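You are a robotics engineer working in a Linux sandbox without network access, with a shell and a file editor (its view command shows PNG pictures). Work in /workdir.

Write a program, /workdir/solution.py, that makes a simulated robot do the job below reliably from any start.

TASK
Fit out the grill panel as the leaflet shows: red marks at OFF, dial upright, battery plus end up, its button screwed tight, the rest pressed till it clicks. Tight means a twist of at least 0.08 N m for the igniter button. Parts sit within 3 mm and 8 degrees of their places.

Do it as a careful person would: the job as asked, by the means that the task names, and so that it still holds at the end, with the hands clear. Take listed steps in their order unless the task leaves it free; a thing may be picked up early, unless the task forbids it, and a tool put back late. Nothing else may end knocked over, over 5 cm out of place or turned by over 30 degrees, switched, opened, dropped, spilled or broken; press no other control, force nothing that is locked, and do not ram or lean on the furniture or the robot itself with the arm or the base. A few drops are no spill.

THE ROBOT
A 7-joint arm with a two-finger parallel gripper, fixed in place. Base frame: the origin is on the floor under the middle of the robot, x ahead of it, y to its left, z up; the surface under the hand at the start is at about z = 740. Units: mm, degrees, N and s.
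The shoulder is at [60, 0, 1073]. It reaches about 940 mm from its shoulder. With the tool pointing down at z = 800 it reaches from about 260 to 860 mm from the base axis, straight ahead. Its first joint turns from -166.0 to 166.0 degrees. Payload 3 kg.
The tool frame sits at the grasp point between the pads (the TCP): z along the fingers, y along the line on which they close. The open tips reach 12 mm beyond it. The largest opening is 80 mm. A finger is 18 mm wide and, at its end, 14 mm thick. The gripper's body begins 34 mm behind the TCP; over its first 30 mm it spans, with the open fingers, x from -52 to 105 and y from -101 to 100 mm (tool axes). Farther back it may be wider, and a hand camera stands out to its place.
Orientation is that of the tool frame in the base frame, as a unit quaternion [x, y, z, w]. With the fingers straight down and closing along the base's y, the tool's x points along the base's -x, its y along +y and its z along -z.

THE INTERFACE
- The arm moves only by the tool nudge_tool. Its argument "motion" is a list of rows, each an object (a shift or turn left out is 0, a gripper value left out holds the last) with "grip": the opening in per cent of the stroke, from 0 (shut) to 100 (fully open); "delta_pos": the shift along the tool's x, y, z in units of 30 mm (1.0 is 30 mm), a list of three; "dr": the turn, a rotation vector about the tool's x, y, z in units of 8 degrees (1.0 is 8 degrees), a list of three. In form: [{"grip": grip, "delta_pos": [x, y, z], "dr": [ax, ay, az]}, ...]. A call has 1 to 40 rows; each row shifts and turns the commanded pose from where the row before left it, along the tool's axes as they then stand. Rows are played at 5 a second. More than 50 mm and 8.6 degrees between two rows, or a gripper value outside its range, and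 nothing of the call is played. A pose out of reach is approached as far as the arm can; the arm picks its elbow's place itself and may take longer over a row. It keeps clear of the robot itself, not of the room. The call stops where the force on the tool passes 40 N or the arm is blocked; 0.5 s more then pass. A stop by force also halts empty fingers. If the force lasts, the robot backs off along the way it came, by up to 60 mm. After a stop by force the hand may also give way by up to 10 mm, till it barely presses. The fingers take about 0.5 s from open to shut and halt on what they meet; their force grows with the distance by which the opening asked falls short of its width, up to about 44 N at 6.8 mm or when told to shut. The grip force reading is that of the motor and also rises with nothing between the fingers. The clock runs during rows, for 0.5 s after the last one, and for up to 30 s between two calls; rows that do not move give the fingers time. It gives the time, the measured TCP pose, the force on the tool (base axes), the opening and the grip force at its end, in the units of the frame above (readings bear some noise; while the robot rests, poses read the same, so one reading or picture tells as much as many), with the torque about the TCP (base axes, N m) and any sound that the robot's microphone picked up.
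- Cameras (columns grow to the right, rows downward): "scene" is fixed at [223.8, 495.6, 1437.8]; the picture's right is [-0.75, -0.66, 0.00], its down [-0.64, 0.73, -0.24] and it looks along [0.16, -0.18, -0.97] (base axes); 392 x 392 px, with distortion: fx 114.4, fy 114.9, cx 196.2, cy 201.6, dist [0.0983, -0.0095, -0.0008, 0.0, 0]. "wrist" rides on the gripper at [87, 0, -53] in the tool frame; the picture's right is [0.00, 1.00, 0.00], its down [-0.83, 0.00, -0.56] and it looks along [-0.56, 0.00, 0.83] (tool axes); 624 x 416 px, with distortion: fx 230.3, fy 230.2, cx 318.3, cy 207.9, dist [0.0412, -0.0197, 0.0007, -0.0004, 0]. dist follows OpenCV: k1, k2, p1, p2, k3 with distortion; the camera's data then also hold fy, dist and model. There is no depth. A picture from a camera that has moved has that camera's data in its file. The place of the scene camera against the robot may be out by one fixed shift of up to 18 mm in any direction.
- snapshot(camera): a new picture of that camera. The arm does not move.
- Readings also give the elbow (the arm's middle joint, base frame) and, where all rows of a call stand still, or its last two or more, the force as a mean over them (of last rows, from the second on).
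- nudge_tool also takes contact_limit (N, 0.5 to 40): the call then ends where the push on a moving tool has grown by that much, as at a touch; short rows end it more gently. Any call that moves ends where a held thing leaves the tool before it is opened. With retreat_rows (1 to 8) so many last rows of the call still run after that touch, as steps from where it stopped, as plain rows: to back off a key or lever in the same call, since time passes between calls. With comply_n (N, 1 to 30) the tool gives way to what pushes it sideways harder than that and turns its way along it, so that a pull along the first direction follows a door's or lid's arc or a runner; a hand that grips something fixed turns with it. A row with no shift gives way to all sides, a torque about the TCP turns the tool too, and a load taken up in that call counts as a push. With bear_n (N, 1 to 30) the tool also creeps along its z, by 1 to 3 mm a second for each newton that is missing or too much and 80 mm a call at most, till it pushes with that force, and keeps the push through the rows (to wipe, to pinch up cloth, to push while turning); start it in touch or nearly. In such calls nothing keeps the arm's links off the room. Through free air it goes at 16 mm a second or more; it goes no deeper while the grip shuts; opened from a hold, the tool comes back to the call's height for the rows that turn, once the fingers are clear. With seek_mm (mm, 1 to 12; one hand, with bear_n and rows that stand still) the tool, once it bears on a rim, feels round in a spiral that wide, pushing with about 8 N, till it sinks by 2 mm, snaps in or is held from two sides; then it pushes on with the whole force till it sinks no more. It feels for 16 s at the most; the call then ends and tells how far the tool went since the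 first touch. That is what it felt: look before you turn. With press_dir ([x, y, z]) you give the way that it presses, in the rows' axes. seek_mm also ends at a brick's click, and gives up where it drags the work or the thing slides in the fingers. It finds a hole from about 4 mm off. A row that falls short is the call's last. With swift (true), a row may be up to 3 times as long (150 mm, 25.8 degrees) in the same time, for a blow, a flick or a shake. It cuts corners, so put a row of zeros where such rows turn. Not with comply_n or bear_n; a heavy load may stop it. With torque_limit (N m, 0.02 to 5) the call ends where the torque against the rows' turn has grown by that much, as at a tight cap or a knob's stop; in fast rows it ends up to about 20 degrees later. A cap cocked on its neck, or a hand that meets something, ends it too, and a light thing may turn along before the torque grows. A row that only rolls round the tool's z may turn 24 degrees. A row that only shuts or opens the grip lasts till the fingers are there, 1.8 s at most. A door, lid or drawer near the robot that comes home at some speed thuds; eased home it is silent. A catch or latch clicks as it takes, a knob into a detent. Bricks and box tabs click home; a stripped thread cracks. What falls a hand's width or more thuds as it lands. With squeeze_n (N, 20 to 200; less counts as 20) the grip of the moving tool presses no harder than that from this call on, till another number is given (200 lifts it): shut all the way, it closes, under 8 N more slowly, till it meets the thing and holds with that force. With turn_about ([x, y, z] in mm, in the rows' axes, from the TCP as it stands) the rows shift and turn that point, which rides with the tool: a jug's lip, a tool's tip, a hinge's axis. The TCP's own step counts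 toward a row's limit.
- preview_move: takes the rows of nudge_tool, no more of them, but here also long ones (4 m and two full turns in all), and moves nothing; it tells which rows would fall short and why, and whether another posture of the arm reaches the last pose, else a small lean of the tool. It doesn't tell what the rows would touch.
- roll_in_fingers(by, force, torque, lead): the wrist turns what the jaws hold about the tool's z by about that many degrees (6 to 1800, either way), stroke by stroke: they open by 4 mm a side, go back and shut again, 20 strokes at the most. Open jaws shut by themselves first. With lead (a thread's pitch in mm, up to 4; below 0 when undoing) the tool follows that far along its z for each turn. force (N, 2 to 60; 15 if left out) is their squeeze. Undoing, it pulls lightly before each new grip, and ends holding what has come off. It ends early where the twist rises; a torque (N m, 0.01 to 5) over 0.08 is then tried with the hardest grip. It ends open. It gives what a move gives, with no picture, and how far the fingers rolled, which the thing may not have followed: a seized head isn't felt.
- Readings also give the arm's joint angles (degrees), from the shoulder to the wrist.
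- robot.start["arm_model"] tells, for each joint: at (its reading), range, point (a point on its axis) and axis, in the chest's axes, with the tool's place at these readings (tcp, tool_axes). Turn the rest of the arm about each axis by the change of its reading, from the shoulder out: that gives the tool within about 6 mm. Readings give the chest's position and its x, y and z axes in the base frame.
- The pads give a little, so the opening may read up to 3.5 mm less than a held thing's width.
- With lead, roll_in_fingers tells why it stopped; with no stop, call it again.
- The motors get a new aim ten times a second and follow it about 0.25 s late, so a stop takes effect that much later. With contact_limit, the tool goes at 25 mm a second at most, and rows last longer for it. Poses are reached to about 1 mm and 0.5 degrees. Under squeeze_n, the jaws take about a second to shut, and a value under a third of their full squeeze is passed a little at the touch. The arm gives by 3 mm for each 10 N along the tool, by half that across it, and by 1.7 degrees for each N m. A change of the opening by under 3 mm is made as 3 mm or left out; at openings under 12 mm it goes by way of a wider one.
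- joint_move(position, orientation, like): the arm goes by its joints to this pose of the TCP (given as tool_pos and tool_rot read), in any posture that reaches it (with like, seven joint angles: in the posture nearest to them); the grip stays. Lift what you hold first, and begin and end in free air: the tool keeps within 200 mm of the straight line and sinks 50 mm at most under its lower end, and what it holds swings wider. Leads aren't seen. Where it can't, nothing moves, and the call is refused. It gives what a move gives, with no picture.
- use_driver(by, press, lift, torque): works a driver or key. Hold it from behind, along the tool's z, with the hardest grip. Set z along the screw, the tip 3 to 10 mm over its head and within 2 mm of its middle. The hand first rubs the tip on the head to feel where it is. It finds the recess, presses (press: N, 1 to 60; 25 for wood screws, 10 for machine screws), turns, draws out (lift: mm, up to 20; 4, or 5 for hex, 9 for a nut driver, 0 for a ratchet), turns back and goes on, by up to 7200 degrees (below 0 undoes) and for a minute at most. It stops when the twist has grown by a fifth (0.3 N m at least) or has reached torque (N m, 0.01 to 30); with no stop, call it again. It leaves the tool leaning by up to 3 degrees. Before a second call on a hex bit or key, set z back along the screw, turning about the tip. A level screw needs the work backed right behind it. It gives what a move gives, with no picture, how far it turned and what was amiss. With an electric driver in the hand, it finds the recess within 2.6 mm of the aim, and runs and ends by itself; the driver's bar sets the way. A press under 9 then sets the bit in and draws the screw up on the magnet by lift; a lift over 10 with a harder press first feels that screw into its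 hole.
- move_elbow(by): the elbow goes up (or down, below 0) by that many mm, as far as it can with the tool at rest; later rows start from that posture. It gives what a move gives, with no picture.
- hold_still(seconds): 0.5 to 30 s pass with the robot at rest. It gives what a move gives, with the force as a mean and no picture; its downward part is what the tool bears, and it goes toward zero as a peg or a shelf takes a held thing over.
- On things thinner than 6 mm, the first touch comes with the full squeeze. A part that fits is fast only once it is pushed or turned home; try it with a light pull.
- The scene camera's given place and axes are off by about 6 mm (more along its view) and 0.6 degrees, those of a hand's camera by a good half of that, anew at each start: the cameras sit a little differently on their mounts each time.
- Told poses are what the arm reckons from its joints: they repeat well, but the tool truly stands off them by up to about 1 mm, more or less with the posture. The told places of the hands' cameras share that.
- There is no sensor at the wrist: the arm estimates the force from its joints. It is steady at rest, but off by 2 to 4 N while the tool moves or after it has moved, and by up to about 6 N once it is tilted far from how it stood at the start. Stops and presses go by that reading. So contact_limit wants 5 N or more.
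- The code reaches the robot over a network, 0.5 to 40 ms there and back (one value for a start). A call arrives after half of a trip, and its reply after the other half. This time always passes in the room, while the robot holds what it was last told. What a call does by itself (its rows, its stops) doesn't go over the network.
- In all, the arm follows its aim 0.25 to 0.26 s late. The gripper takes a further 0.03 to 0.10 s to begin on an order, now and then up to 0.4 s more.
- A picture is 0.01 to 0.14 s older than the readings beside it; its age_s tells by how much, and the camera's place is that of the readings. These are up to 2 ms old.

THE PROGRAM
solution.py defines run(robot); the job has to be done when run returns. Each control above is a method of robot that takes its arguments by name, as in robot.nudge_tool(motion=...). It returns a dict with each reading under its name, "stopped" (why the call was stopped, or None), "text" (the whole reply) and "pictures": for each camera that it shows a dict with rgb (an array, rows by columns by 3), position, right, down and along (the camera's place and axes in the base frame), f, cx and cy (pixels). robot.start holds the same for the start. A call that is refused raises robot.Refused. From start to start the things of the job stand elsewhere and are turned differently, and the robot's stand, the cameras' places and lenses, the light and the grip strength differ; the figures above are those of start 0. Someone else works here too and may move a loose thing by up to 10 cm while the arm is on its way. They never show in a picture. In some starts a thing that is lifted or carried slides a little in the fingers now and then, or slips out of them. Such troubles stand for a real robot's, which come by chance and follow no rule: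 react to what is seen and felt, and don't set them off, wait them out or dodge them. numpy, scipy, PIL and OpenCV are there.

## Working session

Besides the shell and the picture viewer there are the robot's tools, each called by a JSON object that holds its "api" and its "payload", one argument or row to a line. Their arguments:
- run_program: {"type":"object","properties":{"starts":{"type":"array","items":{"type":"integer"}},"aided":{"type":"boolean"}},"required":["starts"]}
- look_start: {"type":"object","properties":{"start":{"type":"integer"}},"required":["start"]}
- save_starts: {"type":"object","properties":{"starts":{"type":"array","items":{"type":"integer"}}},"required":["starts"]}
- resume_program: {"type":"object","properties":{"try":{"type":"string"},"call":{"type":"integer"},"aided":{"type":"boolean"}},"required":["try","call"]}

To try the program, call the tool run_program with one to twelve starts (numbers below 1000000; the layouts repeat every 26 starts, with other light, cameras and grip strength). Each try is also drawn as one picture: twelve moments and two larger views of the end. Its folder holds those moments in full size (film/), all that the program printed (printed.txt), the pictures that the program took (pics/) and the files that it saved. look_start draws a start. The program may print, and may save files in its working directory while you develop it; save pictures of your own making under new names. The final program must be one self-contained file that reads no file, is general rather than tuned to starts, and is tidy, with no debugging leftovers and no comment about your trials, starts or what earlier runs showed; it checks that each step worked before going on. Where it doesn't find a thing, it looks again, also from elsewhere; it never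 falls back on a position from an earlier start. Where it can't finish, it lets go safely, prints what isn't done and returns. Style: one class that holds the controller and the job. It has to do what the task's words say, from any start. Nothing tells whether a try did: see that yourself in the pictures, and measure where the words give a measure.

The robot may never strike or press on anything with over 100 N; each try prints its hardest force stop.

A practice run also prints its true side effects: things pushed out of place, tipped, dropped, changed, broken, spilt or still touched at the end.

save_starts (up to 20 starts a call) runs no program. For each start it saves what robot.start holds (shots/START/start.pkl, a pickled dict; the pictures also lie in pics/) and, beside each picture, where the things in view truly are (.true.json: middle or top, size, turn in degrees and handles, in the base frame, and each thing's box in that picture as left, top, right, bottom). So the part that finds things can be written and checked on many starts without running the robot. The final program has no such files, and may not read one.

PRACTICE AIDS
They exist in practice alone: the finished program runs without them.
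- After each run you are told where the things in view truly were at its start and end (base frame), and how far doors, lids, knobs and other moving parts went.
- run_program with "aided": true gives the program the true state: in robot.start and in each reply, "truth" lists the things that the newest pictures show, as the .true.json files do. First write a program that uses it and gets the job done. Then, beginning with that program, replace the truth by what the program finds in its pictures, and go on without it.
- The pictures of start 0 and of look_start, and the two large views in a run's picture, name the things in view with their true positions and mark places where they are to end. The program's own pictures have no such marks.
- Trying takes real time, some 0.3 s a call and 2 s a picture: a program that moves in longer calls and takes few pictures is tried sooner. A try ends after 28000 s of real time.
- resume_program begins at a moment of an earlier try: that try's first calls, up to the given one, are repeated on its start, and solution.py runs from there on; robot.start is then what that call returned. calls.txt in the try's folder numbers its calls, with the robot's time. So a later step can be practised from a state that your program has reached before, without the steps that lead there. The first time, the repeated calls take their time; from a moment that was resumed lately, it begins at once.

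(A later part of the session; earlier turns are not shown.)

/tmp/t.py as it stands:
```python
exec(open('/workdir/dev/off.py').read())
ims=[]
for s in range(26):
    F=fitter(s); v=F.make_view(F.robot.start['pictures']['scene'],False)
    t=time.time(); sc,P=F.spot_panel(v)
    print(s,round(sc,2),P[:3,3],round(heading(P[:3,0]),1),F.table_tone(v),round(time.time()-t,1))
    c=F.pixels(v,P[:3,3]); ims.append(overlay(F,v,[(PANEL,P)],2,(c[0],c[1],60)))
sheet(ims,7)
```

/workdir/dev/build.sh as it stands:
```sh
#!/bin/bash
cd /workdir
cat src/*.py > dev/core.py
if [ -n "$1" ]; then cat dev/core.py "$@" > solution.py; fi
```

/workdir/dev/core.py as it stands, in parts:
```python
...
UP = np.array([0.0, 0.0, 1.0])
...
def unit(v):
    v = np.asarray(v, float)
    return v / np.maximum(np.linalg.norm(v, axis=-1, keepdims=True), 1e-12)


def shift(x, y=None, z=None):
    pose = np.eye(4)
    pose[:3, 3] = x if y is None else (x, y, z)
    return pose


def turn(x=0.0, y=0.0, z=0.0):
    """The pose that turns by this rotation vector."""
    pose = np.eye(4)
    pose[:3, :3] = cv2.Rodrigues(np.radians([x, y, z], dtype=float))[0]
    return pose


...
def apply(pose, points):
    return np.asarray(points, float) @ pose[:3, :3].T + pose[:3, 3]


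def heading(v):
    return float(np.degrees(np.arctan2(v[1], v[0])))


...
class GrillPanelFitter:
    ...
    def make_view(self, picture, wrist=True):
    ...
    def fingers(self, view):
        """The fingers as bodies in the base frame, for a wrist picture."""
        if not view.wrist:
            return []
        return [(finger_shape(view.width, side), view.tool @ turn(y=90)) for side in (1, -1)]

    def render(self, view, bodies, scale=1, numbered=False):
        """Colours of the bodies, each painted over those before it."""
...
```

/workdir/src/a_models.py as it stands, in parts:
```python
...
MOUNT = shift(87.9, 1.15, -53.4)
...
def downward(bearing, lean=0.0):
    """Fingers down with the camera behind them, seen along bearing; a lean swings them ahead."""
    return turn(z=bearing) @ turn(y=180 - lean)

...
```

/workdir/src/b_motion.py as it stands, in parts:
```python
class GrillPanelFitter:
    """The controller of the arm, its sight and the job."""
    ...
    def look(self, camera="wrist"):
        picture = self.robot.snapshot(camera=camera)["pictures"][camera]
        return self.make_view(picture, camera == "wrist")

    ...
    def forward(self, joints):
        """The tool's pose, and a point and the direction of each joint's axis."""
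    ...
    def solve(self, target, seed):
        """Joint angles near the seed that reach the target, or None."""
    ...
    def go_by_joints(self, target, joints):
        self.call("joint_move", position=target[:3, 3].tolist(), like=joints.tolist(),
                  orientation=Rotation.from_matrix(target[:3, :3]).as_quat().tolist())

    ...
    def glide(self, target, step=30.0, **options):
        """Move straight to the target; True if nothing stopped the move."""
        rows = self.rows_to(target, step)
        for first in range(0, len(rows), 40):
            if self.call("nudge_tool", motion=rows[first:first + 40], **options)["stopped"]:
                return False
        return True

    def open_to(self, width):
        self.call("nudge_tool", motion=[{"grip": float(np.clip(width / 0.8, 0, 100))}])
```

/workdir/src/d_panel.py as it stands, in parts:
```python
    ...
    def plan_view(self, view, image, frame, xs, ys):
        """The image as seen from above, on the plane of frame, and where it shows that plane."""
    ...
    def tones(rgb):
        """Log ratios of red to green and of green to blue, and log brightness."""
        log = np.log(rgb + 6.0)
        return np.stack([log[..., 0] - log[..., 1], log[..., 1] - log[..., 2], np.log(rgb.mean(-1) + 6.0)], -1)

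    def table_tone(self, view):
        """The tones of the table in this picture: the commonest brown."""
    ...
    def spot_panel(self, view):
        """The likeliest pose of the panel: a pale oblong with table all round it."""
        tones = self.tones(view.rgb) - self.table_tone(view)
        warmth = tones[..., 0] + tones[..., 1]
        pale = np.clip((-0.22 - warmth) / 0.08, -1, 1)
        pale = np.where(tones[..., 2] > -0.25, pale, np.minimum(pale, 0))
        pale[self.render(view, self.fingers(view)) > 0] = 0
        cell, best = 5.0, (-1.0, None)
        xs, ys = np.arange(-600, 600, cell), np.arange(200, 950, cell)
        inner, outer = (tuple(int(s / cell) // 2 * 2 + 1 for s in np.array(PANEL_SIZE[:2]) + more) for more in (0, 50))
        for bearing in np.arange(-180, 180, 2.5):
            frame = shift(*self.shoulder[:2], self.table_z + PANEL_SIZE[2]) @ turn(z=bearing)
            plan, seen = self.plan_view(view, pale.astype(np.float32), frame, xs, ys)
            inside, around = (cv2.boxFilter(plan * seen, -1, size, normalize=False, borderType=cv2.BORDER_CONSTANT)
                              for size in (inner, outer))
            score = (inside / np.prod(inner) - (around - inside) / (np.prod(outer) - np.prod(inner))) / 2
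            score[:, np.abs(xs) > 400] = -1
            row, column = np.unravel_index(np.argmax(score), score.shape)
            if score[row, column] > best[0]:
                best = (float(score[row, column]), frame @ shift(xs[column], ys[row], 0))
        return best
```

View /tmp/a.png

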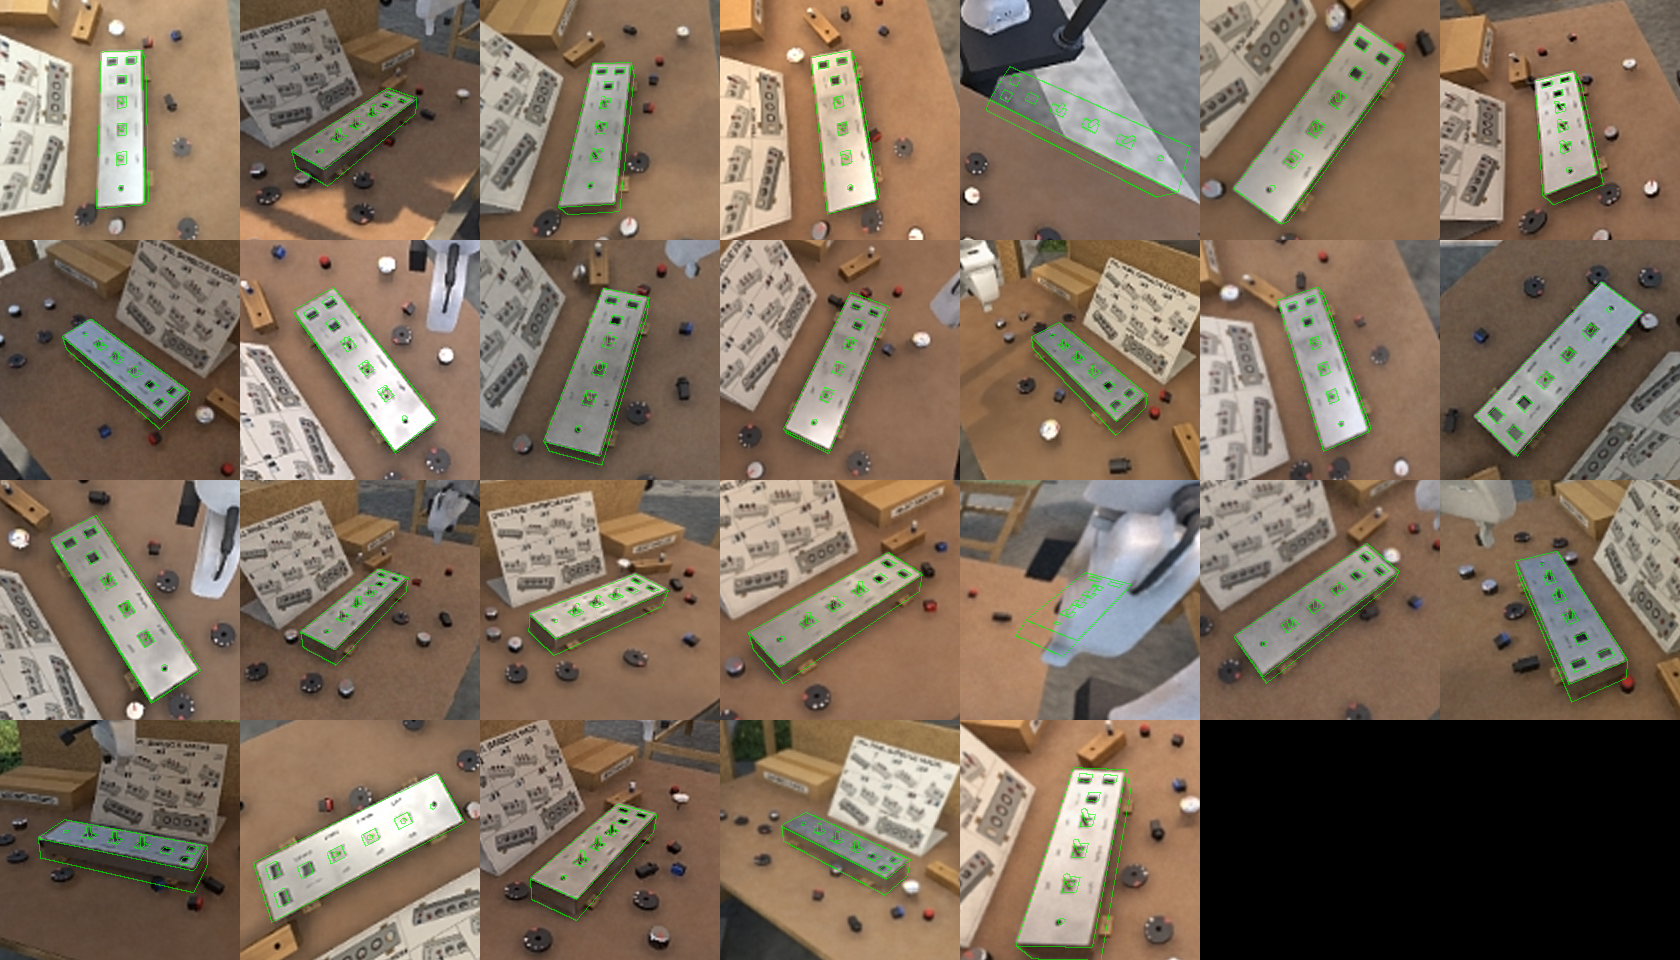

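```bash
cd /workdir; python3 - <<'EOF'
import re
s=open('src/d_panel.py').read()
a=s.index('        tones = self.tones(view.rgb) - self.table_tone(view)\n        warmth'); b=s.index('        cell, best')
s=s[:a]+'''        tones = self.tones(view.rgb) - self.table_tone(view)
        cool = np.clip((-0.22 - tones[..., 0] - tones[..., 1]) / 0.08, -1, 1)
        maps = np.dstack([np.where(tones[..., 2] > -0.8, cool, -1), -cool]).astype(np.float32)
        maps[self.render(view, self.fingers(view)) > 0] = 0
'''+s[b:]
a=s.index('            plan, seen = self.plan_view(view, pale'); b=s.index('            score[:, np.abs')
s=s[:a]+'''            plan, seen = self.plan_view(view, maps, frame, xs, ys)
            inside, around = (cv2.boxFilter(plan * seen[..., None], -1, size, normalize=False,
                                            borderType=cv2.BORDER_CONSTANT) for size in (inner, outer))
            score = (inside[..., 0] / np.prod(inner) + (around - inside)[..., 1] / (np.prod(outer) - np.prod(inner))) / 2
'''+s[b:]
open('src/d_panel.py','w').write(s)
EOF
cat >> src/a_models.py <<'EOF'

def block(pose, xs, ys, zs, rounded=False):
    """A box, or a cylinder about z, that spans these ranges of the frame pose."""
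    ranges = np.array([xs, ys, zs], float)
    return pose @ shift(ranges.mean(1)), (ranges[:, 1] - ranges[:, 0]) / 2, rounded


def rod(start, end, radius):
    pose = shift(start)
    pose[:3, :3] = Rotation.align_vectors([end - start], [UP])[0].as_matrix()
    return block(pose, (-radius, radius), (-radius, radius), (0, np.linalg.norm(end - start)), True)


def hand_blocks(tool, width):
    half = width / 2
    blocks = [block(tool, (-27, 27), (-106, 106), (-72, -31)),
              block(tool, (-36, 36), (-106, 106), (-130, -72)),
              block(tool, (-55, 0), (-23, 23), (-88, -43)),
              block(tool @ shift(87, 0, -53) @ turn(y=-34), (-14, 14), (-20, 20), (-30, 4)),
              block(tool, (20, 95), (-10, 10), (-100, -58)),
              block(tool, (-28, 28), (-105, 80), (-170, -105)),
              block(tool, (-52, 52), (-52, 52), (-275, -100), True)]
    for side in (1, -1):
        blocks += [block(tool, (-9, 9), sorted([side * half, side * (half + 14)]), (-6, 12)),
                   block(tool, (-11, 11), sorted([side * (half + 7), side * (half + 21)]), (-14, -3)),
                   block(tool, (-12, 12), sorted([side * (half + 10), side * (half + 26)]), (-34, -12))]
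    return blocks


def clearances(these, those):
    """A lower bound on the distance from each of these blocks to each of those."""
    (pose_a, half_a, round_a), (pose_b, half_b, round_b) = (map(np.array, zip(*b)) for b in (these, those))
    count = (len(these), len(those))
    axes_a = np.broadcast_to(pose_a[:, None, :3, :3].swapaxes(2, 3), count + (3, 3))
    axes_b = np.broadcast_to(pose_b[None, :, :3, :3].swapaxes(2, 3), count + (3, 3))
    between = (pose_b[None, :, :3, 3] - pose_a[:, None, :3, 3])[:, :, None]
    corner = np.clip(between @ axes_a.swapaxes(2, 3), -half_a[:, None, None], half_a[:, None, None]) @ axes_a
    ways = np.concatenate([axes_a, axes_b, between - corner,
                           np.cross(axes_a[:, :, :, None], axes_b[:, :, None]).reshape(count + (9, 3)),
                           np.cross(axes_b[:, :, 2:], np.cross(between - corner, axes_b[:, :, 2:])),
                           np.cross(axes_a[:, :, 2:], np.cross(between, axes_a[:, :, 2:]))], 2)
    valid = np.linalg.norm(ways, axis=-1) > 1e-3
    ways = unit(ways)
    apart = np.abs((ways * between).sum(-1))
    for axes, half, rounded in ((axes_a, half_a[:, None, None], round_a[:, None, None]),
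                                (axes_b, half_b[None, :, None], round_b[None, :, None])):
        spans = np.abs(ways @ axes.swapaxes(2, 3)) * half
        apart -= spans[..., 2] + np.where(rounded, np.hypot(spans[..., 0], spans[..., 1]), spans[..., 0] + spans[..., 1])
    return np.where(valid, apart, -1e3).max(-1)

EOF
cat > src/b_travel.py <<'EOF'
    # ------------------------------------------------------ keeping clear

    def arm_blocks(self, joints):
        _, points, axes = self.forward(joints)
        return [rod(points[3], points[5], 85),
                rod(points[5] - 70 * axes[5], points[5] + 70 * axes[5], 62),
                rod(points[5] - 135 * axes[5], points[5] + 135 * axes[5], 45),
                rod(points[1], points[3], 80)]

    def room(self, tool, obstacles, width=None, joints=None, load=()):
        """The least clearance of the hand, the arm and the load (blocks in the tool's frame)."""
        blocks = hand_blocks(tool, self.width if width is None else width)
        blocks += [(tool @ pose, half, rounded) for pose, half, rounded in load]
        if joints is not None:
            blocks += self.arm_blocks(joints)
        return float(clearances(blocks, obstacles).min())

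    def sweep_is_clear(self, start, end, obstacles, load):
        """Whether the straight way between two postures keeps well off everything."""
        count = int(np.abs(end - start).max() / 4) + 3
        for share in np.linspace(0, 1, count):
            joints = start + (end - start) * share
            wanted = 12 + min(25 * min(share, 1 - share) * count / 4, 13)
            if self.room(self.forward(joints)[0], obstacles, joints=joints, load=load) < wanted:
                return False
        return True

    def stations(self, tool, joints, obstacles, load):
        """Poses in free air, with their postures, from which a straight move reaches the tool's pose."""
        inward = unit((self.shoulder - tool[:3, 3]) * [1, 1, 0])
        floor = min(self.room(tool, obstacles, load=load), 3.0) - 1.5
        found = []
        for way in (UP, -tool[:3, 2], unit(UP + inward)):
            posture = joints
            for length in (0, 15, 30, 50, 70, 100, 130, 160):
                pose = shift(way * length) @ tool
                posture = self.solve(pose, posture) if length else posture
                if posture is None or np.abs(posture - joints).max() > 50:
                    break
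                clear = self.room(pose, obstacles, joints=posture, load=load)
                if clear < floor and length:
                    break
                if clear > 13 and length in (0, 30, 70, 100, 160) and (length or not found):
                    found.append((length, pose, posture))
        return sorted(found, key=lambda station: station[0])

    def travel(self, target, joints=None):
        """Bring the tool to a pose near the work, round all that is known to be in the way."""
        joints = self.posture(target) if joints is None else joints
        if joints is None:
            raise RuntimeError("a pose is out of reach")
        obstacles, load = self.obstacles(), self.load()
        starts = self.stations(self.tool, self.joints, obstacles, load)
        ends = self.stations(target, joints, obstacles, load)
        pairs = sorted(((a, b) for a in starts for b in ends), key=lambda pair: pair[0][0] + pair[1][0])
        for detour in (False, True):
            for (rise, first, start), (descent, last, end) in pairs:
                way = [start] + [self.tucked(q) for q in (start, end) if detour] + [end]
                if all(self.sweep_is_clear(a, b, obstacles, load) for a, b in zip(way, way[1:])):
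                    if rise:
                        self.move(first)
                    self.sweep(way, last)
                    if descent:
                        self.move(target)
                    return
        raise RuntimeError("no clear way to a pose")

    @staticmethod
    def tucked(joints):
        """A posture with the hand high and near, on the same side."""
        return np.array([joints[0] + joints[2] * np.cos(np.radians(joints[1])), -5, 0, 140, 0, 45, joints[6]])

    def sweep(self, way, last):
        for start, end in zip(way, way[1:]):
            count = int(np.max(np.abs(end - start) / [50, 40, 60, 50, 70, 70, 170])) + 1
            for share in np.arange(1, count + 1) / count:
                joints = start + (end - start) * share
                self.go_by_joints(last if end is way[-1] and share == 1 else self.forward(joints)[0], joints)

    def move(self, target, step=25.0):
        if not self.glide(target, step):
            raise RuntimeError("the hand was stopped on its way: " + self.reply["stopped"])

    def aim(self, point, distance, choices):
        """A pose and posture from which the wrist camera looks at the point.

        The choices are pairs of the bearing of the view and its steepness, best first.
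        """
        obstacles, load = self.obstacles(), self.load()
        for bearing, steepness in choices:
            tool = downward(bearing, 56 - steepness)
            tool = shift(point - apply(tool @ MOUNT, [0, 0, distance])) @ tool
            if self.room(tool, obstacles, load=load) > 15:
                joints = self.posture(tool)
                if joints is not None and self.room(tool, obstacles, joints=joints, load=load) > 15:
                    return tool, joints
        return None

    def look_at(self, point, distance, choices):
        aim = self.aim(point, distance, choices)
        if aim is None:
            return None
        self.travel(*aim)
        return self.look()

EOF
cat > dev/dbg.py <<'EOF'


import pickle as _pickle
_look = GrillPanelFitter.look
def _saving_look(self, camera="wrist"):
    r = self.robot.snapshot(camera=camera)
    p = dict(r["pictures"][camera])
    self._n = getattr(self, "_n", 0) + 1
    p.update(tool_pos=self.reply["tool_pos"], tool_rot=self.reply["tool_rot"], grip_width=self.width, truth=r.get("truth"),
             mount=self.mount_error, panel=self.panel, table_z=self.table_z, joints=self.reply["joint angles"])
    self._truth = r.get("truth")
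    _pickle.dump(p, open("v%03d.pkl" % self._n, "wb"))
    print("   [pic %d t=%.0f]" % (self._n, self.reply["time"]))
    return self.make_view(p, camera == "wrist")
GrillPanelFitter.look = _saving_look
np.set_printoptions(precision=2, suppress=True, linewidth=160)
EOF
cat > dev/s1.py <<'EOF'
def _obst(self):
    o=[block(np.eye(4),(-2000,2000),(-2000,2000),(600,740)), block(shift(self.robot.start['pictures']['scene']['position']),(-50,50),(-50,50),(-40,200))]
    if self.panel is not None:
        P=self.panel
        o+=[block(P,(-900,900),(-400,500),(-60,35)),block(P@shift(0,150,-60)@turn(x=54),(-230,230),(0,340),(-200,10)),block(P,(-900,900),(370,500),(-60,330))]
    return o
GrillPanelFitter.obstacles=_obst
GrillPanelFitter.load=lambda self:[]
GrillPanelFitter.arm_blocks0=GrillPanelFitter.arm_blocks
def run(robot):
    F=GrillPanelFitter(robot)
    sc,P=F.spot_panel(F.make_view(robot.start['pictures']['scene'],False)); print('scene',sc,P[:3,3])
    if sc<0.55:
        F.travel(shift(460,0,1000)@downward(0,-14))
        sc,P=F.spot_panel(F.look('scene')); print('scene',sc,P[:3,3])
    F.panel=P
    b=heading(P[:3,1])
    def lk(u,v,z,d,ch):
        try:
            r=F.look_at(apply(F.panel,[u,v,z]),d,[(b+x,y) for x,y in ch]); print(u,v,d,r is not None,F.joints)
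            return r
        except Exception as e: print('EXC',u,v,repr(e))
    v=lk(0,0,0,290,[(0,75),(0,65),(0,56)])
    sc,P=F.spot_panel(v); print('wrist',sc,P[:3,3],heading(P[:3,1])); F.panel=P; b=heading(P[:3,1])
    lk(0,0,0,170,[(0,70),(0,60)])
    lk(-100,0,0,150,[(-80,60),(-60,60)])
    lk(130,0,0,150,[(80,60),(60,60)])
    lk(20,0,0,200,[(180,75),(170,85),(150,75)])
    F.open_to(0)
    for u in (370,0,-370):
        lk(u,-60,-60,360,[(180,90),(160,90),(-160,90),(140,90),(0,80),(0,70),(0,60)])
    F.open_to(80)
    lk(-300,200,0,420,[(20,45),(30,40)])
    lk(300,200,0,420,[(-20,45),(-30,40)])
EOF
dev/build.sh dev/dbg.py dev/s1.py; sed -i 's/ims.append.*//; s/^sheet.*//; s/c=F.pixels.*//; s/print(s,round(sc,2).*/print(s,round(sc,2),P[:2,3].round(),end="; ")/' /tmp/t.py; python3 /tmp/t.py
```

```text
0 0.91 [452. 506.]; 1 0.39 [558. -67.]; 2 0.91 [502. 499.]; 3 0.9 [463. 460.]; 4 0.58 [-32. 445.]; 5 0.92 [396. 505.]; 6 0.87 [585. -10.]; 7 0.76 [580. -65.]; 8 0.6 [544. 386.]; 9 0.89 [463. 453.]; 10 0.91 [459. 491.]; 11 0.87 [610.  30.]; 12 0.93 [449. 467.]; 13 0.84 [ 513. -453.]; 14 0.86 [502. 414.]; 15 0.87 [ 595. -115.]; 16 0.87 [530.  40.]; 17 0.9 [565.  65.]; 18 0.47 [ 214. -430.]; 19 0.89 [396. 506.]; 20 0.87 [ 541. -354.]; 21 0.44 [457. 359.]; 22 0.9 [428. 453.]; 23 0.75 [565. -70.]; 24 0.83 [495. 498.]; 25 0.93 [502. 505.]; 
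```

{"api": "run_program", "payload": {
  "starts": [5],
  "aided": true
}}

```text
start 5: the program crashed; ended at 0 s after 0 calls; force stops 0; side effects: none; picture: runs/010_start5/film.png
truly, at the start (base frame, mm): knob bezel middle [150.0, 613.0, 747.0], turned -152.0 degrees; knob bezel middle [26.0, 790.0, 747.0], turned -104.0 degrees; knob bezel middle [309.0, 833.0, 747.0], turned 91.0 degrees; igniter battery middle [726.0, 315.0, 785.0], turned -57.0 degrees; burner knob middle [131.0, 728.0, 754.0], turned -104.0 degrees; burner knob middle [169.0, 832.0, 754.0], turned -66.0 degrees; burner knob middle [298.0, 752.0, 754.0], turned -37.0 degrees; grill thermometer middle [649.0, 420.0, 754.0], turned 19.0 degrees; igniter housing middle [555.0, 236.0, 754.0], turned -160.0 degrees; igniter button middle [550.0, 297.0, 754.0], turned -50.0 degrees; blue rocker middle [573.0, 133.0, 751.0], turned 2.0 degrees; red rocker middle [599.0, 81.0, 751.0], turned 87.0 degrees; parts block middle [704.0, 349.0, 759.0], turned -57.0 degrees
truly, at the end (base frame, mm): knob bezel middle [150.0, 613.0, 747.0], turned -152.0 degrees; knob bezel middle [26.0, 790.0, 747.0], turned -104.0 degrees; knob bezel middle [309.0, 833.0, 747.0], turned 91.0 degrees; igniter battery middle [726.0, 315.0, 785.0], turned -57.0 degrees; burner knob middle [131.0, 728.0, 754.0], turned -104.0 degrees; burner knob middle [169.0, 832.0, 754.0], turned -66.0 degrees; burner knob middle [298.0, 752.0, 754.0], turned -37.0 degrees; grill thermometer middle [649.0, 420.0, 754.0], turned 19.0 degrees; igniter housing middle [555.0, 236.0, 754.0], turned -160.0 degrees; igniter button middle [550.0, 297.0, 754.0], turned -50.0 degrees; blue rocker middle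 [573.0, 133.0, 751.0], turned 2.0 degrees; red rocker middle [599.0, 81.0, 751.0], turned 87.0 degrees; parts block middle [704.0, 349.0, 759.0], turned -57.0 degrees
scene 0.9212911332487498 [395.88 505.48 800.  ]
0 0 290 False [ 27.2 -19.1   1.7 141.1   0.8  57.8  28.5]
Traceback (most recent call last):
  File "solution.py", line 696, in run
    sc,P=F.spot_panel(v); print('wrist',sc,P[:3,3],heading(P[:3,1])); F.panel=P; b=heading(P[:3,1])
         ~~~~~~~~~~~~^^^
  File "solution.py", line 638, in spot_panel
    tones = self.tones(view.rgb) - self.table_tone(view)
                       ^^^^^^^^
AttributeError: 'NoneType' object has no attribute 'rgb'
```

```bash
cd /workdir; ls; ls src dev runs; wc -l src/*; cat src/a_head.py src/a_models.py
```

```text
dev
pics
runs
shots
solution.py
src
start0
dev:
build.sh
core.py
dbg.py
e1.py
e2.py
e3.py
e4.py
e5.py
lib0.py
mk.sh
off.py
s1.py
view.py
vis0.py

runs:
003_start7
004_start23
005_start23
006_start23
007_start1
007_start13
007_start22
007_start5
008_start5
009_start5
010_start5

src:
a_head.py
a_models.py
b_motion.py
b_travel.py
c_vision.py
d_panel.py
  105 src/a_head.py
   96 src/a_models.py
  121 src/b_motion.py
  105 src/b_travel.py
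  174 src/c_vision.py
   55 src/d_panel.py
  656 total
"""Fit out the grill panel: bezels, knobs, thermometer, igniter and rockers.

Lengths are in mm, angles in degrees, forces in N. A pose is a 4 x 4 matrix.
The panel's frame has x to the right, y to the back (toward OFF) and z = 0 on
its face. A part's frame has z along the way it is pulled out, z = 0 at its
lower end and y toward its red mark.
"""
from types import SimpleNamespace as Record

import cv2
import numpy as np
from scipy.optimize import least_squares
from scipy.spatial.transform import Rotation

UP = np.array([0.0, 0.0, 1.0])


# ---------------------------------------------------------------- geometry

def unit(v):
    v = np.asarray(v, float)
    return v / np.maximum(np.linalg.norm(v, axis=-1, keepdims=True), 1e-12)


def shift(x, y=None, z=None):
    pose = np.eye(4)
    pose[:3, 3] = x if y is None else (x, y, z)
    return pose


def turn(x=0.0, y=0.0, z=0.0):
    """The pose that turns by this rotation vector."""
    pose = np.eye(4)
    pose[:3, :3] = cv2.Rodrigues(np.radians([x, y, z], dtype=float))[0]
    return pose


def twist(six):
    return shift(six[:3]) @ turn(*six[3:])


def turn_of(pose):
    return Rotation.from_matrix(pose[:3, :3]).as_rotvec(degrees=True)


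def inv(pose):
    out = np.eye(4)
    out[:3, :3] = pose[:3, :3].T
    out[:3, 3] = -pose[:3, :3].T @ pose[:3, 3]
    return out


def apply(pose, points):
    return np.asarray(points, float) @ pose[:3, :3].T + pose[:3, 3]


def heading(v):
    return float(np.degrees(np.arctan2(v[1], v[0])))


def angle(a, b):
    return float(np.degrees(np.arccos(np.clip(unit(a) @ unit(b), -1, 1))))


def wrap(degrees, period=360.0):
    return (degrees + period / 2) % period - period / 2


def gap(a, b):
    """Distance and angle between two poses."""
    return float(np.linalg.norm(a[:3, 3] - b[:3, 3])), float(np.linalg.norm(turn_of(inv(a) @ b)))


# ------------------------------------------------------------------ shapes

TABLE, BLACK, RED, BLUE, YELLOW, WHITE, METAL, WOOD, STEEL, CUT, FLANK, FINGER = range(12)


def ring(radius, x=0.0, y=0.0, corners=32):
    a = np.linspace(0, 2 * np.pi, corners, endpoint=False)
    radius = radius * 2 / (1 + np.cos(np.pi / corners))
    return np.c_[x + radius * np.cos(a), y + radius * np.sin(a)]


def oblong(width, depth, x=0.0, y=0.0):
    return np.array([[1, 1], [-1, 1], [-1, -1], [1, -1]]) * [width / 2, depth / 2] + [x, y]


def prism(outline, low, high, side, top=None, bottom=None):
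    """A convex outline (anticlockwise) drawn out along z; flat, it is a print."""
    outline = np.asarray(outline, float)
    step = np.roll(outline, -1, 0) - outline
    corners = np.vstack([np.c_[outline, np.full(len(outline), z)] for z in (low, high)])
    return Record(outline=outline, normals=np.c_[step[:, 1], -step[:, 0]], corners=corners,
                  low=low, high=high, side=side, top=side if top is None else top,
                  bottom=side if bottom is None else bottom)


def band(inner, outer, start, end, z, colour, pieces=5):
    """A printed arc, from angle start to angle end."""
    a = np.radians(np.linspace(start, end, pieces + 1))
    rays = np.c_[np.cos(a), np.sin(a)]
    return [prism([p * inner, p * outer, q * outer, q * inner], z, z, colour)
            for p, q in zip(rays, rays[1:])]


def finger_shape(width, side):
    """One finger, drawn out along the tool's x; its outline is in (-z, y) of the tool."""
    def piece(points, half, colour):
        points = np.array(points, float) + [0, width / 2]
        return prism(points if side > 0 else points[::-1] * [1, -1], -half, half, colour)

    return [piece([(-12, 8.2), (3.5, 8.2), (3.5, 13), (-12, 13)], 8.8, FINGER),
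            piece([(3.5, 7), (19, 16), (19, 24), (3.5, 14)], 10.4, FINGER),
            piece([(19, 10.5), (45, 10.5), (45, 24), (19, 24)], 10.4, FINGER),
            piece([(-12, 0), (3.5, 0), (3.5, 8.2), (-12, 8.2)], 8.8, BLACK)]


PANEL_SIZE = (440.0, 120.0, 60.0)
VALVES = (-100.0, -20.0, 60.0)
STEM_HEIGHT = 26.0
DIAL_HOLE = -175.0
IGNITER_HOLE = 130.0
ROCKER_HOLES = {"red rocker": (190.0, -28.0), "blue rocker": (190.0, 28.0)}
PANEL = ([prism(oblong(*PANEL_SIZE[:2]), -PANEL_SIZE[2], 0, FLANK, STEEL),
          prism(ring(5.0, DIAL_HOLE, corners=16), 0, 0, BLACK),
          prism(oblong(23.5, 23.5, IGNITER_HOLE), 0, 0, CUT)]
         + [prism(oblong(20.5, 27.5, *hole), 0, 0, CUT) for hole in ROCKER_HOLES.values()]
         + [prism(oblong(31.5, 23.5, x), 0, 0, CUT) for x in VALVES]
         + [prism(ring(4.0, x, corners=16), 0, STEM_HEIGHT, YELLOW) for x in VALVES])

SHINY = (METAL, CUT, FINGER)
EDGE_TRUST = 1.0 - np.eye(16)
for pair, trust in {(METAL, TABLE): 0.4, (METAL, BLACK): 0.3, (METAL, WHITE): 0.3, (FLANK, TABLE): 0.0,
                    (YELLOW, CUT): 0.0, (FINGER, TABLE): 0.0}.items():
    EDGE_TRUST[pair] = EDGE_TRUST[pair[::-1]] = trust

JOINT_MARGINS = np.array([[5, -5], [5, -5], [5, -5], [27, -6], [5, -5], [6, -6], [7, -7]], float)
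MOUNT = shift(87.9, 1.15, -53.4)
MOUNT[:3, :3] = np.array([[0, 1, 0], [-0.8290, 0, -0.5592], [-0.5592, 0, 0.8290]]).T
MOUNT[:3, :3] = Rotation.from_matrix(MOUNT[:3, :3]).as_matrix()


def downward(bearing, lean=0.0):
    """Fingers down with the camera behind them, seen along bearing; a lean swings them ahead."""
    return turn(z=bearing) @ turn(y=180 - lean)

COLOURS = {TABLE: (135, 102, 78), BLACK: (45, 45, 48), RED: (200, 45, 40), BLUE: (35, 65, 160),
           YELLOW: (190, 150, 50), WHITE: (210, 210, 212), WOOD: (150, 105, 55), STEEL: (170, 175, 185),
           FLANK: (90, 75, 62)}


def block(pose, xs, ys, zs, rounded=False):
    """A box, or a cylinder about z, that spans these ranges of the frame pose."""
    ranges = np.array([xs, ys, zs], float)
    return pose @ shift(ranges.mean(1)), (ranges[:, 1] - ranges[:, 0]) / 2, rounded


def rod(start, end, radius):
    pose = shift(start)
    pose[:3, :3] = Rotation.align_vectors([end - start], [UP])[0].as_matrix()
    return block(pose, (-radius, radius), (-radius, radius), (0, np.linalg.norm(end - start)), True)


def hand_blocks(tool, width):
    half = width / 2
    blocks = [block(tool, (-27, 27), (-106, 106), (-72, -31)),
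              block(tool, (-36, 36), (-106, 106), (-130, -72)),
              block(tool, (-55, 0), (-23, 23), (-88, -43)),
              block(tool @ shift(87, 0, -53) @ turn(y=-34), (-14, 14), (-20, 20), (-30, 4)),
              block(tool, (20, 95), (-10, 10), (-100, -58)),
              block(tool, (-28, 28), (-105, 80), (-170, -105)),
              block(tool, (-52, 52), (-52, 52), (-275, -100), True)]
    for side in (1, -1):
        blocks += [block(tool, (-9, 9), sorted([side * half, side * (half + 14)]), (-6, 12)),
                   block(tool, (-11, 11), sorted([side * (half + 7), side * (half + 21)]), (-14, -3)),
                   block(tool, (-12, 12), sorted([side * (half + 10), side * (half + 26)]), (-34, -12))]
    return blocks


def clearances(these, those):
    """A lower bound on the distance from each of these blocks to each of those."""
    (pose_a, half_a, round_a), (pose_b, half_b, round_b) = (map(np.array, zip(*b)) for b in (these, those))
    count = (len(these), len(those))
    axes_a = np.broadcast_to(pose_a[:, None, :3, :3].swapaxes(2, 3), count + (3, 3))
    axes_b = np.broadcast_to(pose_b[None, :, :3, :3].swapaxes(2, 3), count + (3, 3))
    between = (pose_b[None, :, :3, 3] - pose_a[:, None, :3, 3])[:, :, None]
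    corner = np.clip(between @ axes_a.swapaxes(2, 3), -half_a[:, None, None], half_a[:, None, None]) @ axes_a
    ways = np.concatenate([axes_a, axes_b, between - corner,
                           np.cross(axes_a[:, :, :, None], axes_b[:, :, None]).reshape(count + (9, 3)),
                           np.cross(axes_b[:, :, 2:], np.cross(between - corner, axes_b[:, :, 2:])),
                           np.cross(axes_a[:, :, 2:], np.cross(between, axes_a[:, :, 2:]))], 2)
    valid = np.linalg.norm(ways, axis=-1) > 1e-3
    ways = unit(ways)
    apart = np.abs((ways * between).sum(-1))
    for axes, half, rounded in ((axes_a, half_a[:, None, None], round_a[:, None, None]),
                                (axes_b, half_b[None, :, None], round_b[None, :, None])):
        spans = np.abs(ways @ axes.swapaxes(2, 3)) * half
        apart -= spans[..., 2] + np.where(rounded, np.hypot(spans[..., 0], spans[..., 1]), spans[..., 0] + spans[..., 1])
    return np.where(valid, apart, -1e3).max(-1)
```

```bash
cd /workdir; cat src/b_motion.py src/b_travel.py
```

```text
class GrillPanelFitter:
    """The controller of the arm, its sight and the job."""

    def __init__(self, robot):
        self.robot = robot
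        self.reply = robot.start
        self.mount_error = np.eye(4)
        self.table_z = 740.0
        self.panel = None
        self.table_colour = None
        model = robot.start["arm_model"]
        chest = np.array(robot.start["chest position"], float)
        home = shift(np.array(model["tcp"]) + chest)
        home[:3, :3] = Rotation.from_matrix(np.array(model["tool_axes"]).T).as_matrix()
        self.arm = Record(at=np.array(model["at"], float), limits=np.array(model["range"], float),
                          points=np.array(model["point"]) + chest, axes=unit(model["axis"]), home=home)
        self.shoulder = self.arm.points[0]

    # ------------------------------------------------------------ readings

    @property
    def tool(self):
        pose = shift(self.reply["tool_pos"])
        pose[:3, :3] = Rotation.from_quat(self.reply["tool_rot"]).as_matrix()
        return pose

    @property
    def joints(self):
        return np.array(self.reply["joint angles"], float)

    @property
    def width(self):
        return float(self.reply["grip_width"])

    def call(self, name, **arguments):
        self.reply = getattr(self.robot, name)(**arguments)
        return self.reply

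    def look(self, camera="wrist"):
        picture = self.robot.snapshot(camera=camera)["pictures"][camera]
        return self.make_view(picture, camera == "wrist")

    # ---------------------------------------------------------- kinematics

    def forward(self, joints):
        """The tool's pose, and a point and the direction of each joint's axis."""
        pose, points, axes = np.eye(4), [], []
        for point, axis, by in zip(self.arm.points, self.arm.axes, np.radians(joints - self.arm.at)):
            points.append(apply(pose, point))
            axes.append(pose[:3, :3] @ axis)
            step = np.eye(4)
            step[:3, :3] = cv2.Rodrigues(axis * by)[0]
            step[:3, 3] = point - step[:3, :3] @ point
            pose = pose @ step
        return pose @ self.arm.home, np.array(points), np.array(axes)

    def solve(self, target, seed):
        """Joint angles near the seed that reach the target, or None."""
        low, high = (self.arm.limits + JOINT_MARGINS).T
        joints = np.clip(seed, low, high)
        for step in range(40):
            pose, points, axes = self.forward(joints)
            error = np.r_[(target[:3, 3] - pose[:3, 3]) / 300,
                          cv2.Rodrigues(target[:3, :3] @ pose[:3, :3].T)[0].ravel()]
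            size = np.linalg.norm(error)
            if size < 1e-3 and step > 5:
                return joints
            if step == 20 and size > 0.08:
                return None
            jacobian = np.vstack([np.cross(axes, pose[:3, 3] - points).T / 300, axes.T])
            inverse = jacobian.T @ np.linalg.inv(jacobian @ jacobian.T + (1e-4 + 0.02 * size) * np.eye(6))
            ease = (np.maximum(low + 20 - joints, 0) - np.maximum(joints - high + 20, 0)) * 0.5
            ease[2] -= 0.15 * joints[2]
            change = np.degrees(inverse @ error) + (ease - inverse @ (jacobian @ ease)) * (step < 14)
            joints = np.clip(joints + change * min(1, 25 / max(np.abs(change).max(), 1e-9)), low, high)
        return None

    def posture(self, target):
        """The easiest posture with the elbow up that reaches the target, or None."""
        if np.linalg.norm(apply(target, [0, 0, -207]) - self.shoulder) > 800:
            return None
        bearing = heading(target[:3, 3] - self.shoulder)
        roll = wrap(bearing - heading(np.cross(target[:3, 1], UP)) + 45) - 45
        side = (turn(z=-bearing) @ target)[1, 2]
        for swivel in (0, 35, -35):
            seed = np.array([bearing - swivel - 20 * side, 25, swivel, 110, 60 * side, 50, roll], float)
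            joints = self.solve(target, seed)
            if joints is not None and abs(joints[2]) < 70 and abs(joints[4]) < 135 and joints[1] > -45:
                return joints
        return None

    def strain(self, joints):
        """How awkward a posture is: 0 when easy, about 1 when near a limit."""
        low, high = (self.arm.limits + JOINT_MARGINS).T
        near = np.maximum(1 - np.minimum(joints - low, high - joints) / 20, 0)
        return float((near ** 2).sum() + (joints[2] / 90) ** 2 + (joints[4] / 130) ** 2)

    def go_by_joints(self, target, joints):
        self.call("joint_move", position=target[:3, 3].tolist(), like=joints.tolist(),
                  orientation=Rotation.from_matrix(target[:3, :3]).as_quat().tolist())

    def rows_to(self, target, step=30.0, start=None):
        """Rows for a straight move of the tool."""
        move = inv(self.tool if start is None else start) @ target
        way, spin = move[:3, 3], turn_of(move)
        count = max(1, int(np.ceil(max(np.linalg.norm(way) / step, np.linalg.norm(spin) / 6))))
        return [{"delta_pos": (turn(*(spin * k / count))[:3, :3].T @ way / count / 30).tolist(),
                 "dr": (spin / count / 8).tolist()} for k in range(count)]

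    def glide(self, target, step=30.0, **options):
        """Move straight to the target; True if nothing stopped the move."""
        rows = self.rows_to(target, step)
        for first in range(0, len(rows), 40):
            if self.call("nudge_tool", motion=rows[first:first + 40], **options)["stopped"]:
                return False
        return True

    def open_to(self, width):
        self.call("nudge_tool", motion=[{"grip": float(np.clip(width / 0.8, 0, 100))}])

    # ------------------------------------------------------ keeping clear

    def arm_blocks(self, joints):
        _, points, axes = self.forward(joints)
        return [rod(points[3], points[5], 85),
                rod(points[5] - 70 * axes[5], points[5] + 70 * axes[5], 62),
                rod(points[5] - 135 * axes[5], points[5] + 135 * axes[5], 45),
                rod(points[1], points[3], 80)]

    def room(self, tool, obstacles, width=None, joints=None, load=()):
        """The least clearance of the hand, the arm and the load (blocks in the tool's frame)."""
        blocks = hand_blocks(tool, self.width if width is None else width)
        blocks += [(tool @ pose, half, rounded) for pose, half, rounded in load]
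        if joints is not None:
            blocks += self.arm_blocks(joints)
        return float(clearances(blocks, obstacles).min())

    def sweep_is_clear(self, start, end, obstacles, load):
        """Whether the straight way between two postures keeps well off everything."""
        count = int(np.abs(end - start).max() / 4) + 3
        for share in np.linspace(0, 1, count):
            joints = start + (end - start) * share
            wanted = 12 + min(25 * min(share, 1 - share) * count / 4, 13)
            if self.room(self.forward(joints)[0], obstacles, joints=joints, load=load) < wanted:
                return False
        return True

    def stations(self, tool, joints, obstacles, load):
        """Poses in free air, with their postures, from which a straight move reaches the tool's pose."""
        inward = unit((self.shoulder - tool[:3, 3]) * [1, 1, 0])
        floor = min(self.room(tool, obstacles, load=load), 3.0) - 1.5
        found = []
        for way in (UP, -tool[:3, 2], unit(UP + inward)):
            posture = joints
            for length in (0, 15, 30, 50, 70, 100, 130, 160):
                pose = shift(way * length) @ tool
                posture = self.solve(pose, posture) if length else posture
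                if posture is None or np.abs(posture - joints).max() > 50:
                    break
                clear = self.room(pose, obstacles, joints=posture, load=load)
                if clear < floor and length:
                    break
                if clear > 13 and length in (0, 30, 70, 100, 160) and (length or not found):
                    found.append((length, pose, posture))
        return sorted(found, key=lambda station: station[0])

    def travel(self, target, joints=None):
        """Bring the tool to a pose near the work, round all that is known to be in the way."""
        joints = self.posture(target) if joints is None else joints
        if joints is None:
            raise RuntimeError("a pose is out of reach")
        obstacles, load = self.obstacles(), self.load()
        starts = self.stations(self.tool, self.joints, obstacles, load)
        ends = self.stations(target, joints, obstacles, load)
        pairs = sorted(((a, b) for a in starts for b in ends), key=lambda pair: pair[0][0] + pair[1][0])
        for detour in (False, True):
            for (rise, first, start), (descent, last, end) in pairs:
                way = [start] + [self.tucked(q) for q in (start, end) if detour] + [end]
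                if all(self.sweep_is_clear(a, b, obstacles, load) for a, b in zip(way, way[1:])):
                    if rise:
                        self.move(first)
                    self.sweep(way, last)
                    if descent:
                        self.move(target)
                    return
        raise RuntimeError("no clear way to a pose")

    @staticmethod
    def tucked(joints):
        """A posture with the hand high and near, on the same side."""
        return np.array([joints[0] + joints[2] * np.cos(np.radians(joints[1])), -5, 0, 140, 0, 45, joints[6]])

    def sweep(self, way, last):
        for start, end in zip(way, way[1:]):
            count = int(np.max(np.abs(end - start) / [50, 40, 60, 50, 70, 70, 170])) + 1
            for share in np.arange(1, count + 1) / count:
                joints = start + (end - start) * share
                self.go_by_joints(last if end is way[-1] and share == 1 else self.forward(joints)[0], joints)

    def move(self, target, step=25.0):
        if not self.glide(target, step):
            raise RuntimeError("the hand was stopped on its way: " + self.reply["stopped"])

    def aim(self, point, distance, choices):
        """A pose and posture from which the wrist camera looks at the point.

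        The choices are pairs of the bearing of the view and its steepness, best first.
        """
        obstacles, load = self.obstacles(), self.load()
        for bearing, steepness in choices:
            tool = downward(bearing, 56 - steepness)
            tool = shift(point - apply(tool @ MOUNT, [0, 0, distance])) @ tool
            if self.room(tool, obstacles, load=load) > 15:
                joints = self.posture(tool)
                if joints is not None and self.room(tool, obstacles, joints=joints, load=load) > 15:
                    return tool, joints
        return None

    def look_at(self, point, distance, choices):
        aim = self.aim(point, distance, choices)
        if aim is None:
            return None
        self.travel(*aim)
        return self.look()
```

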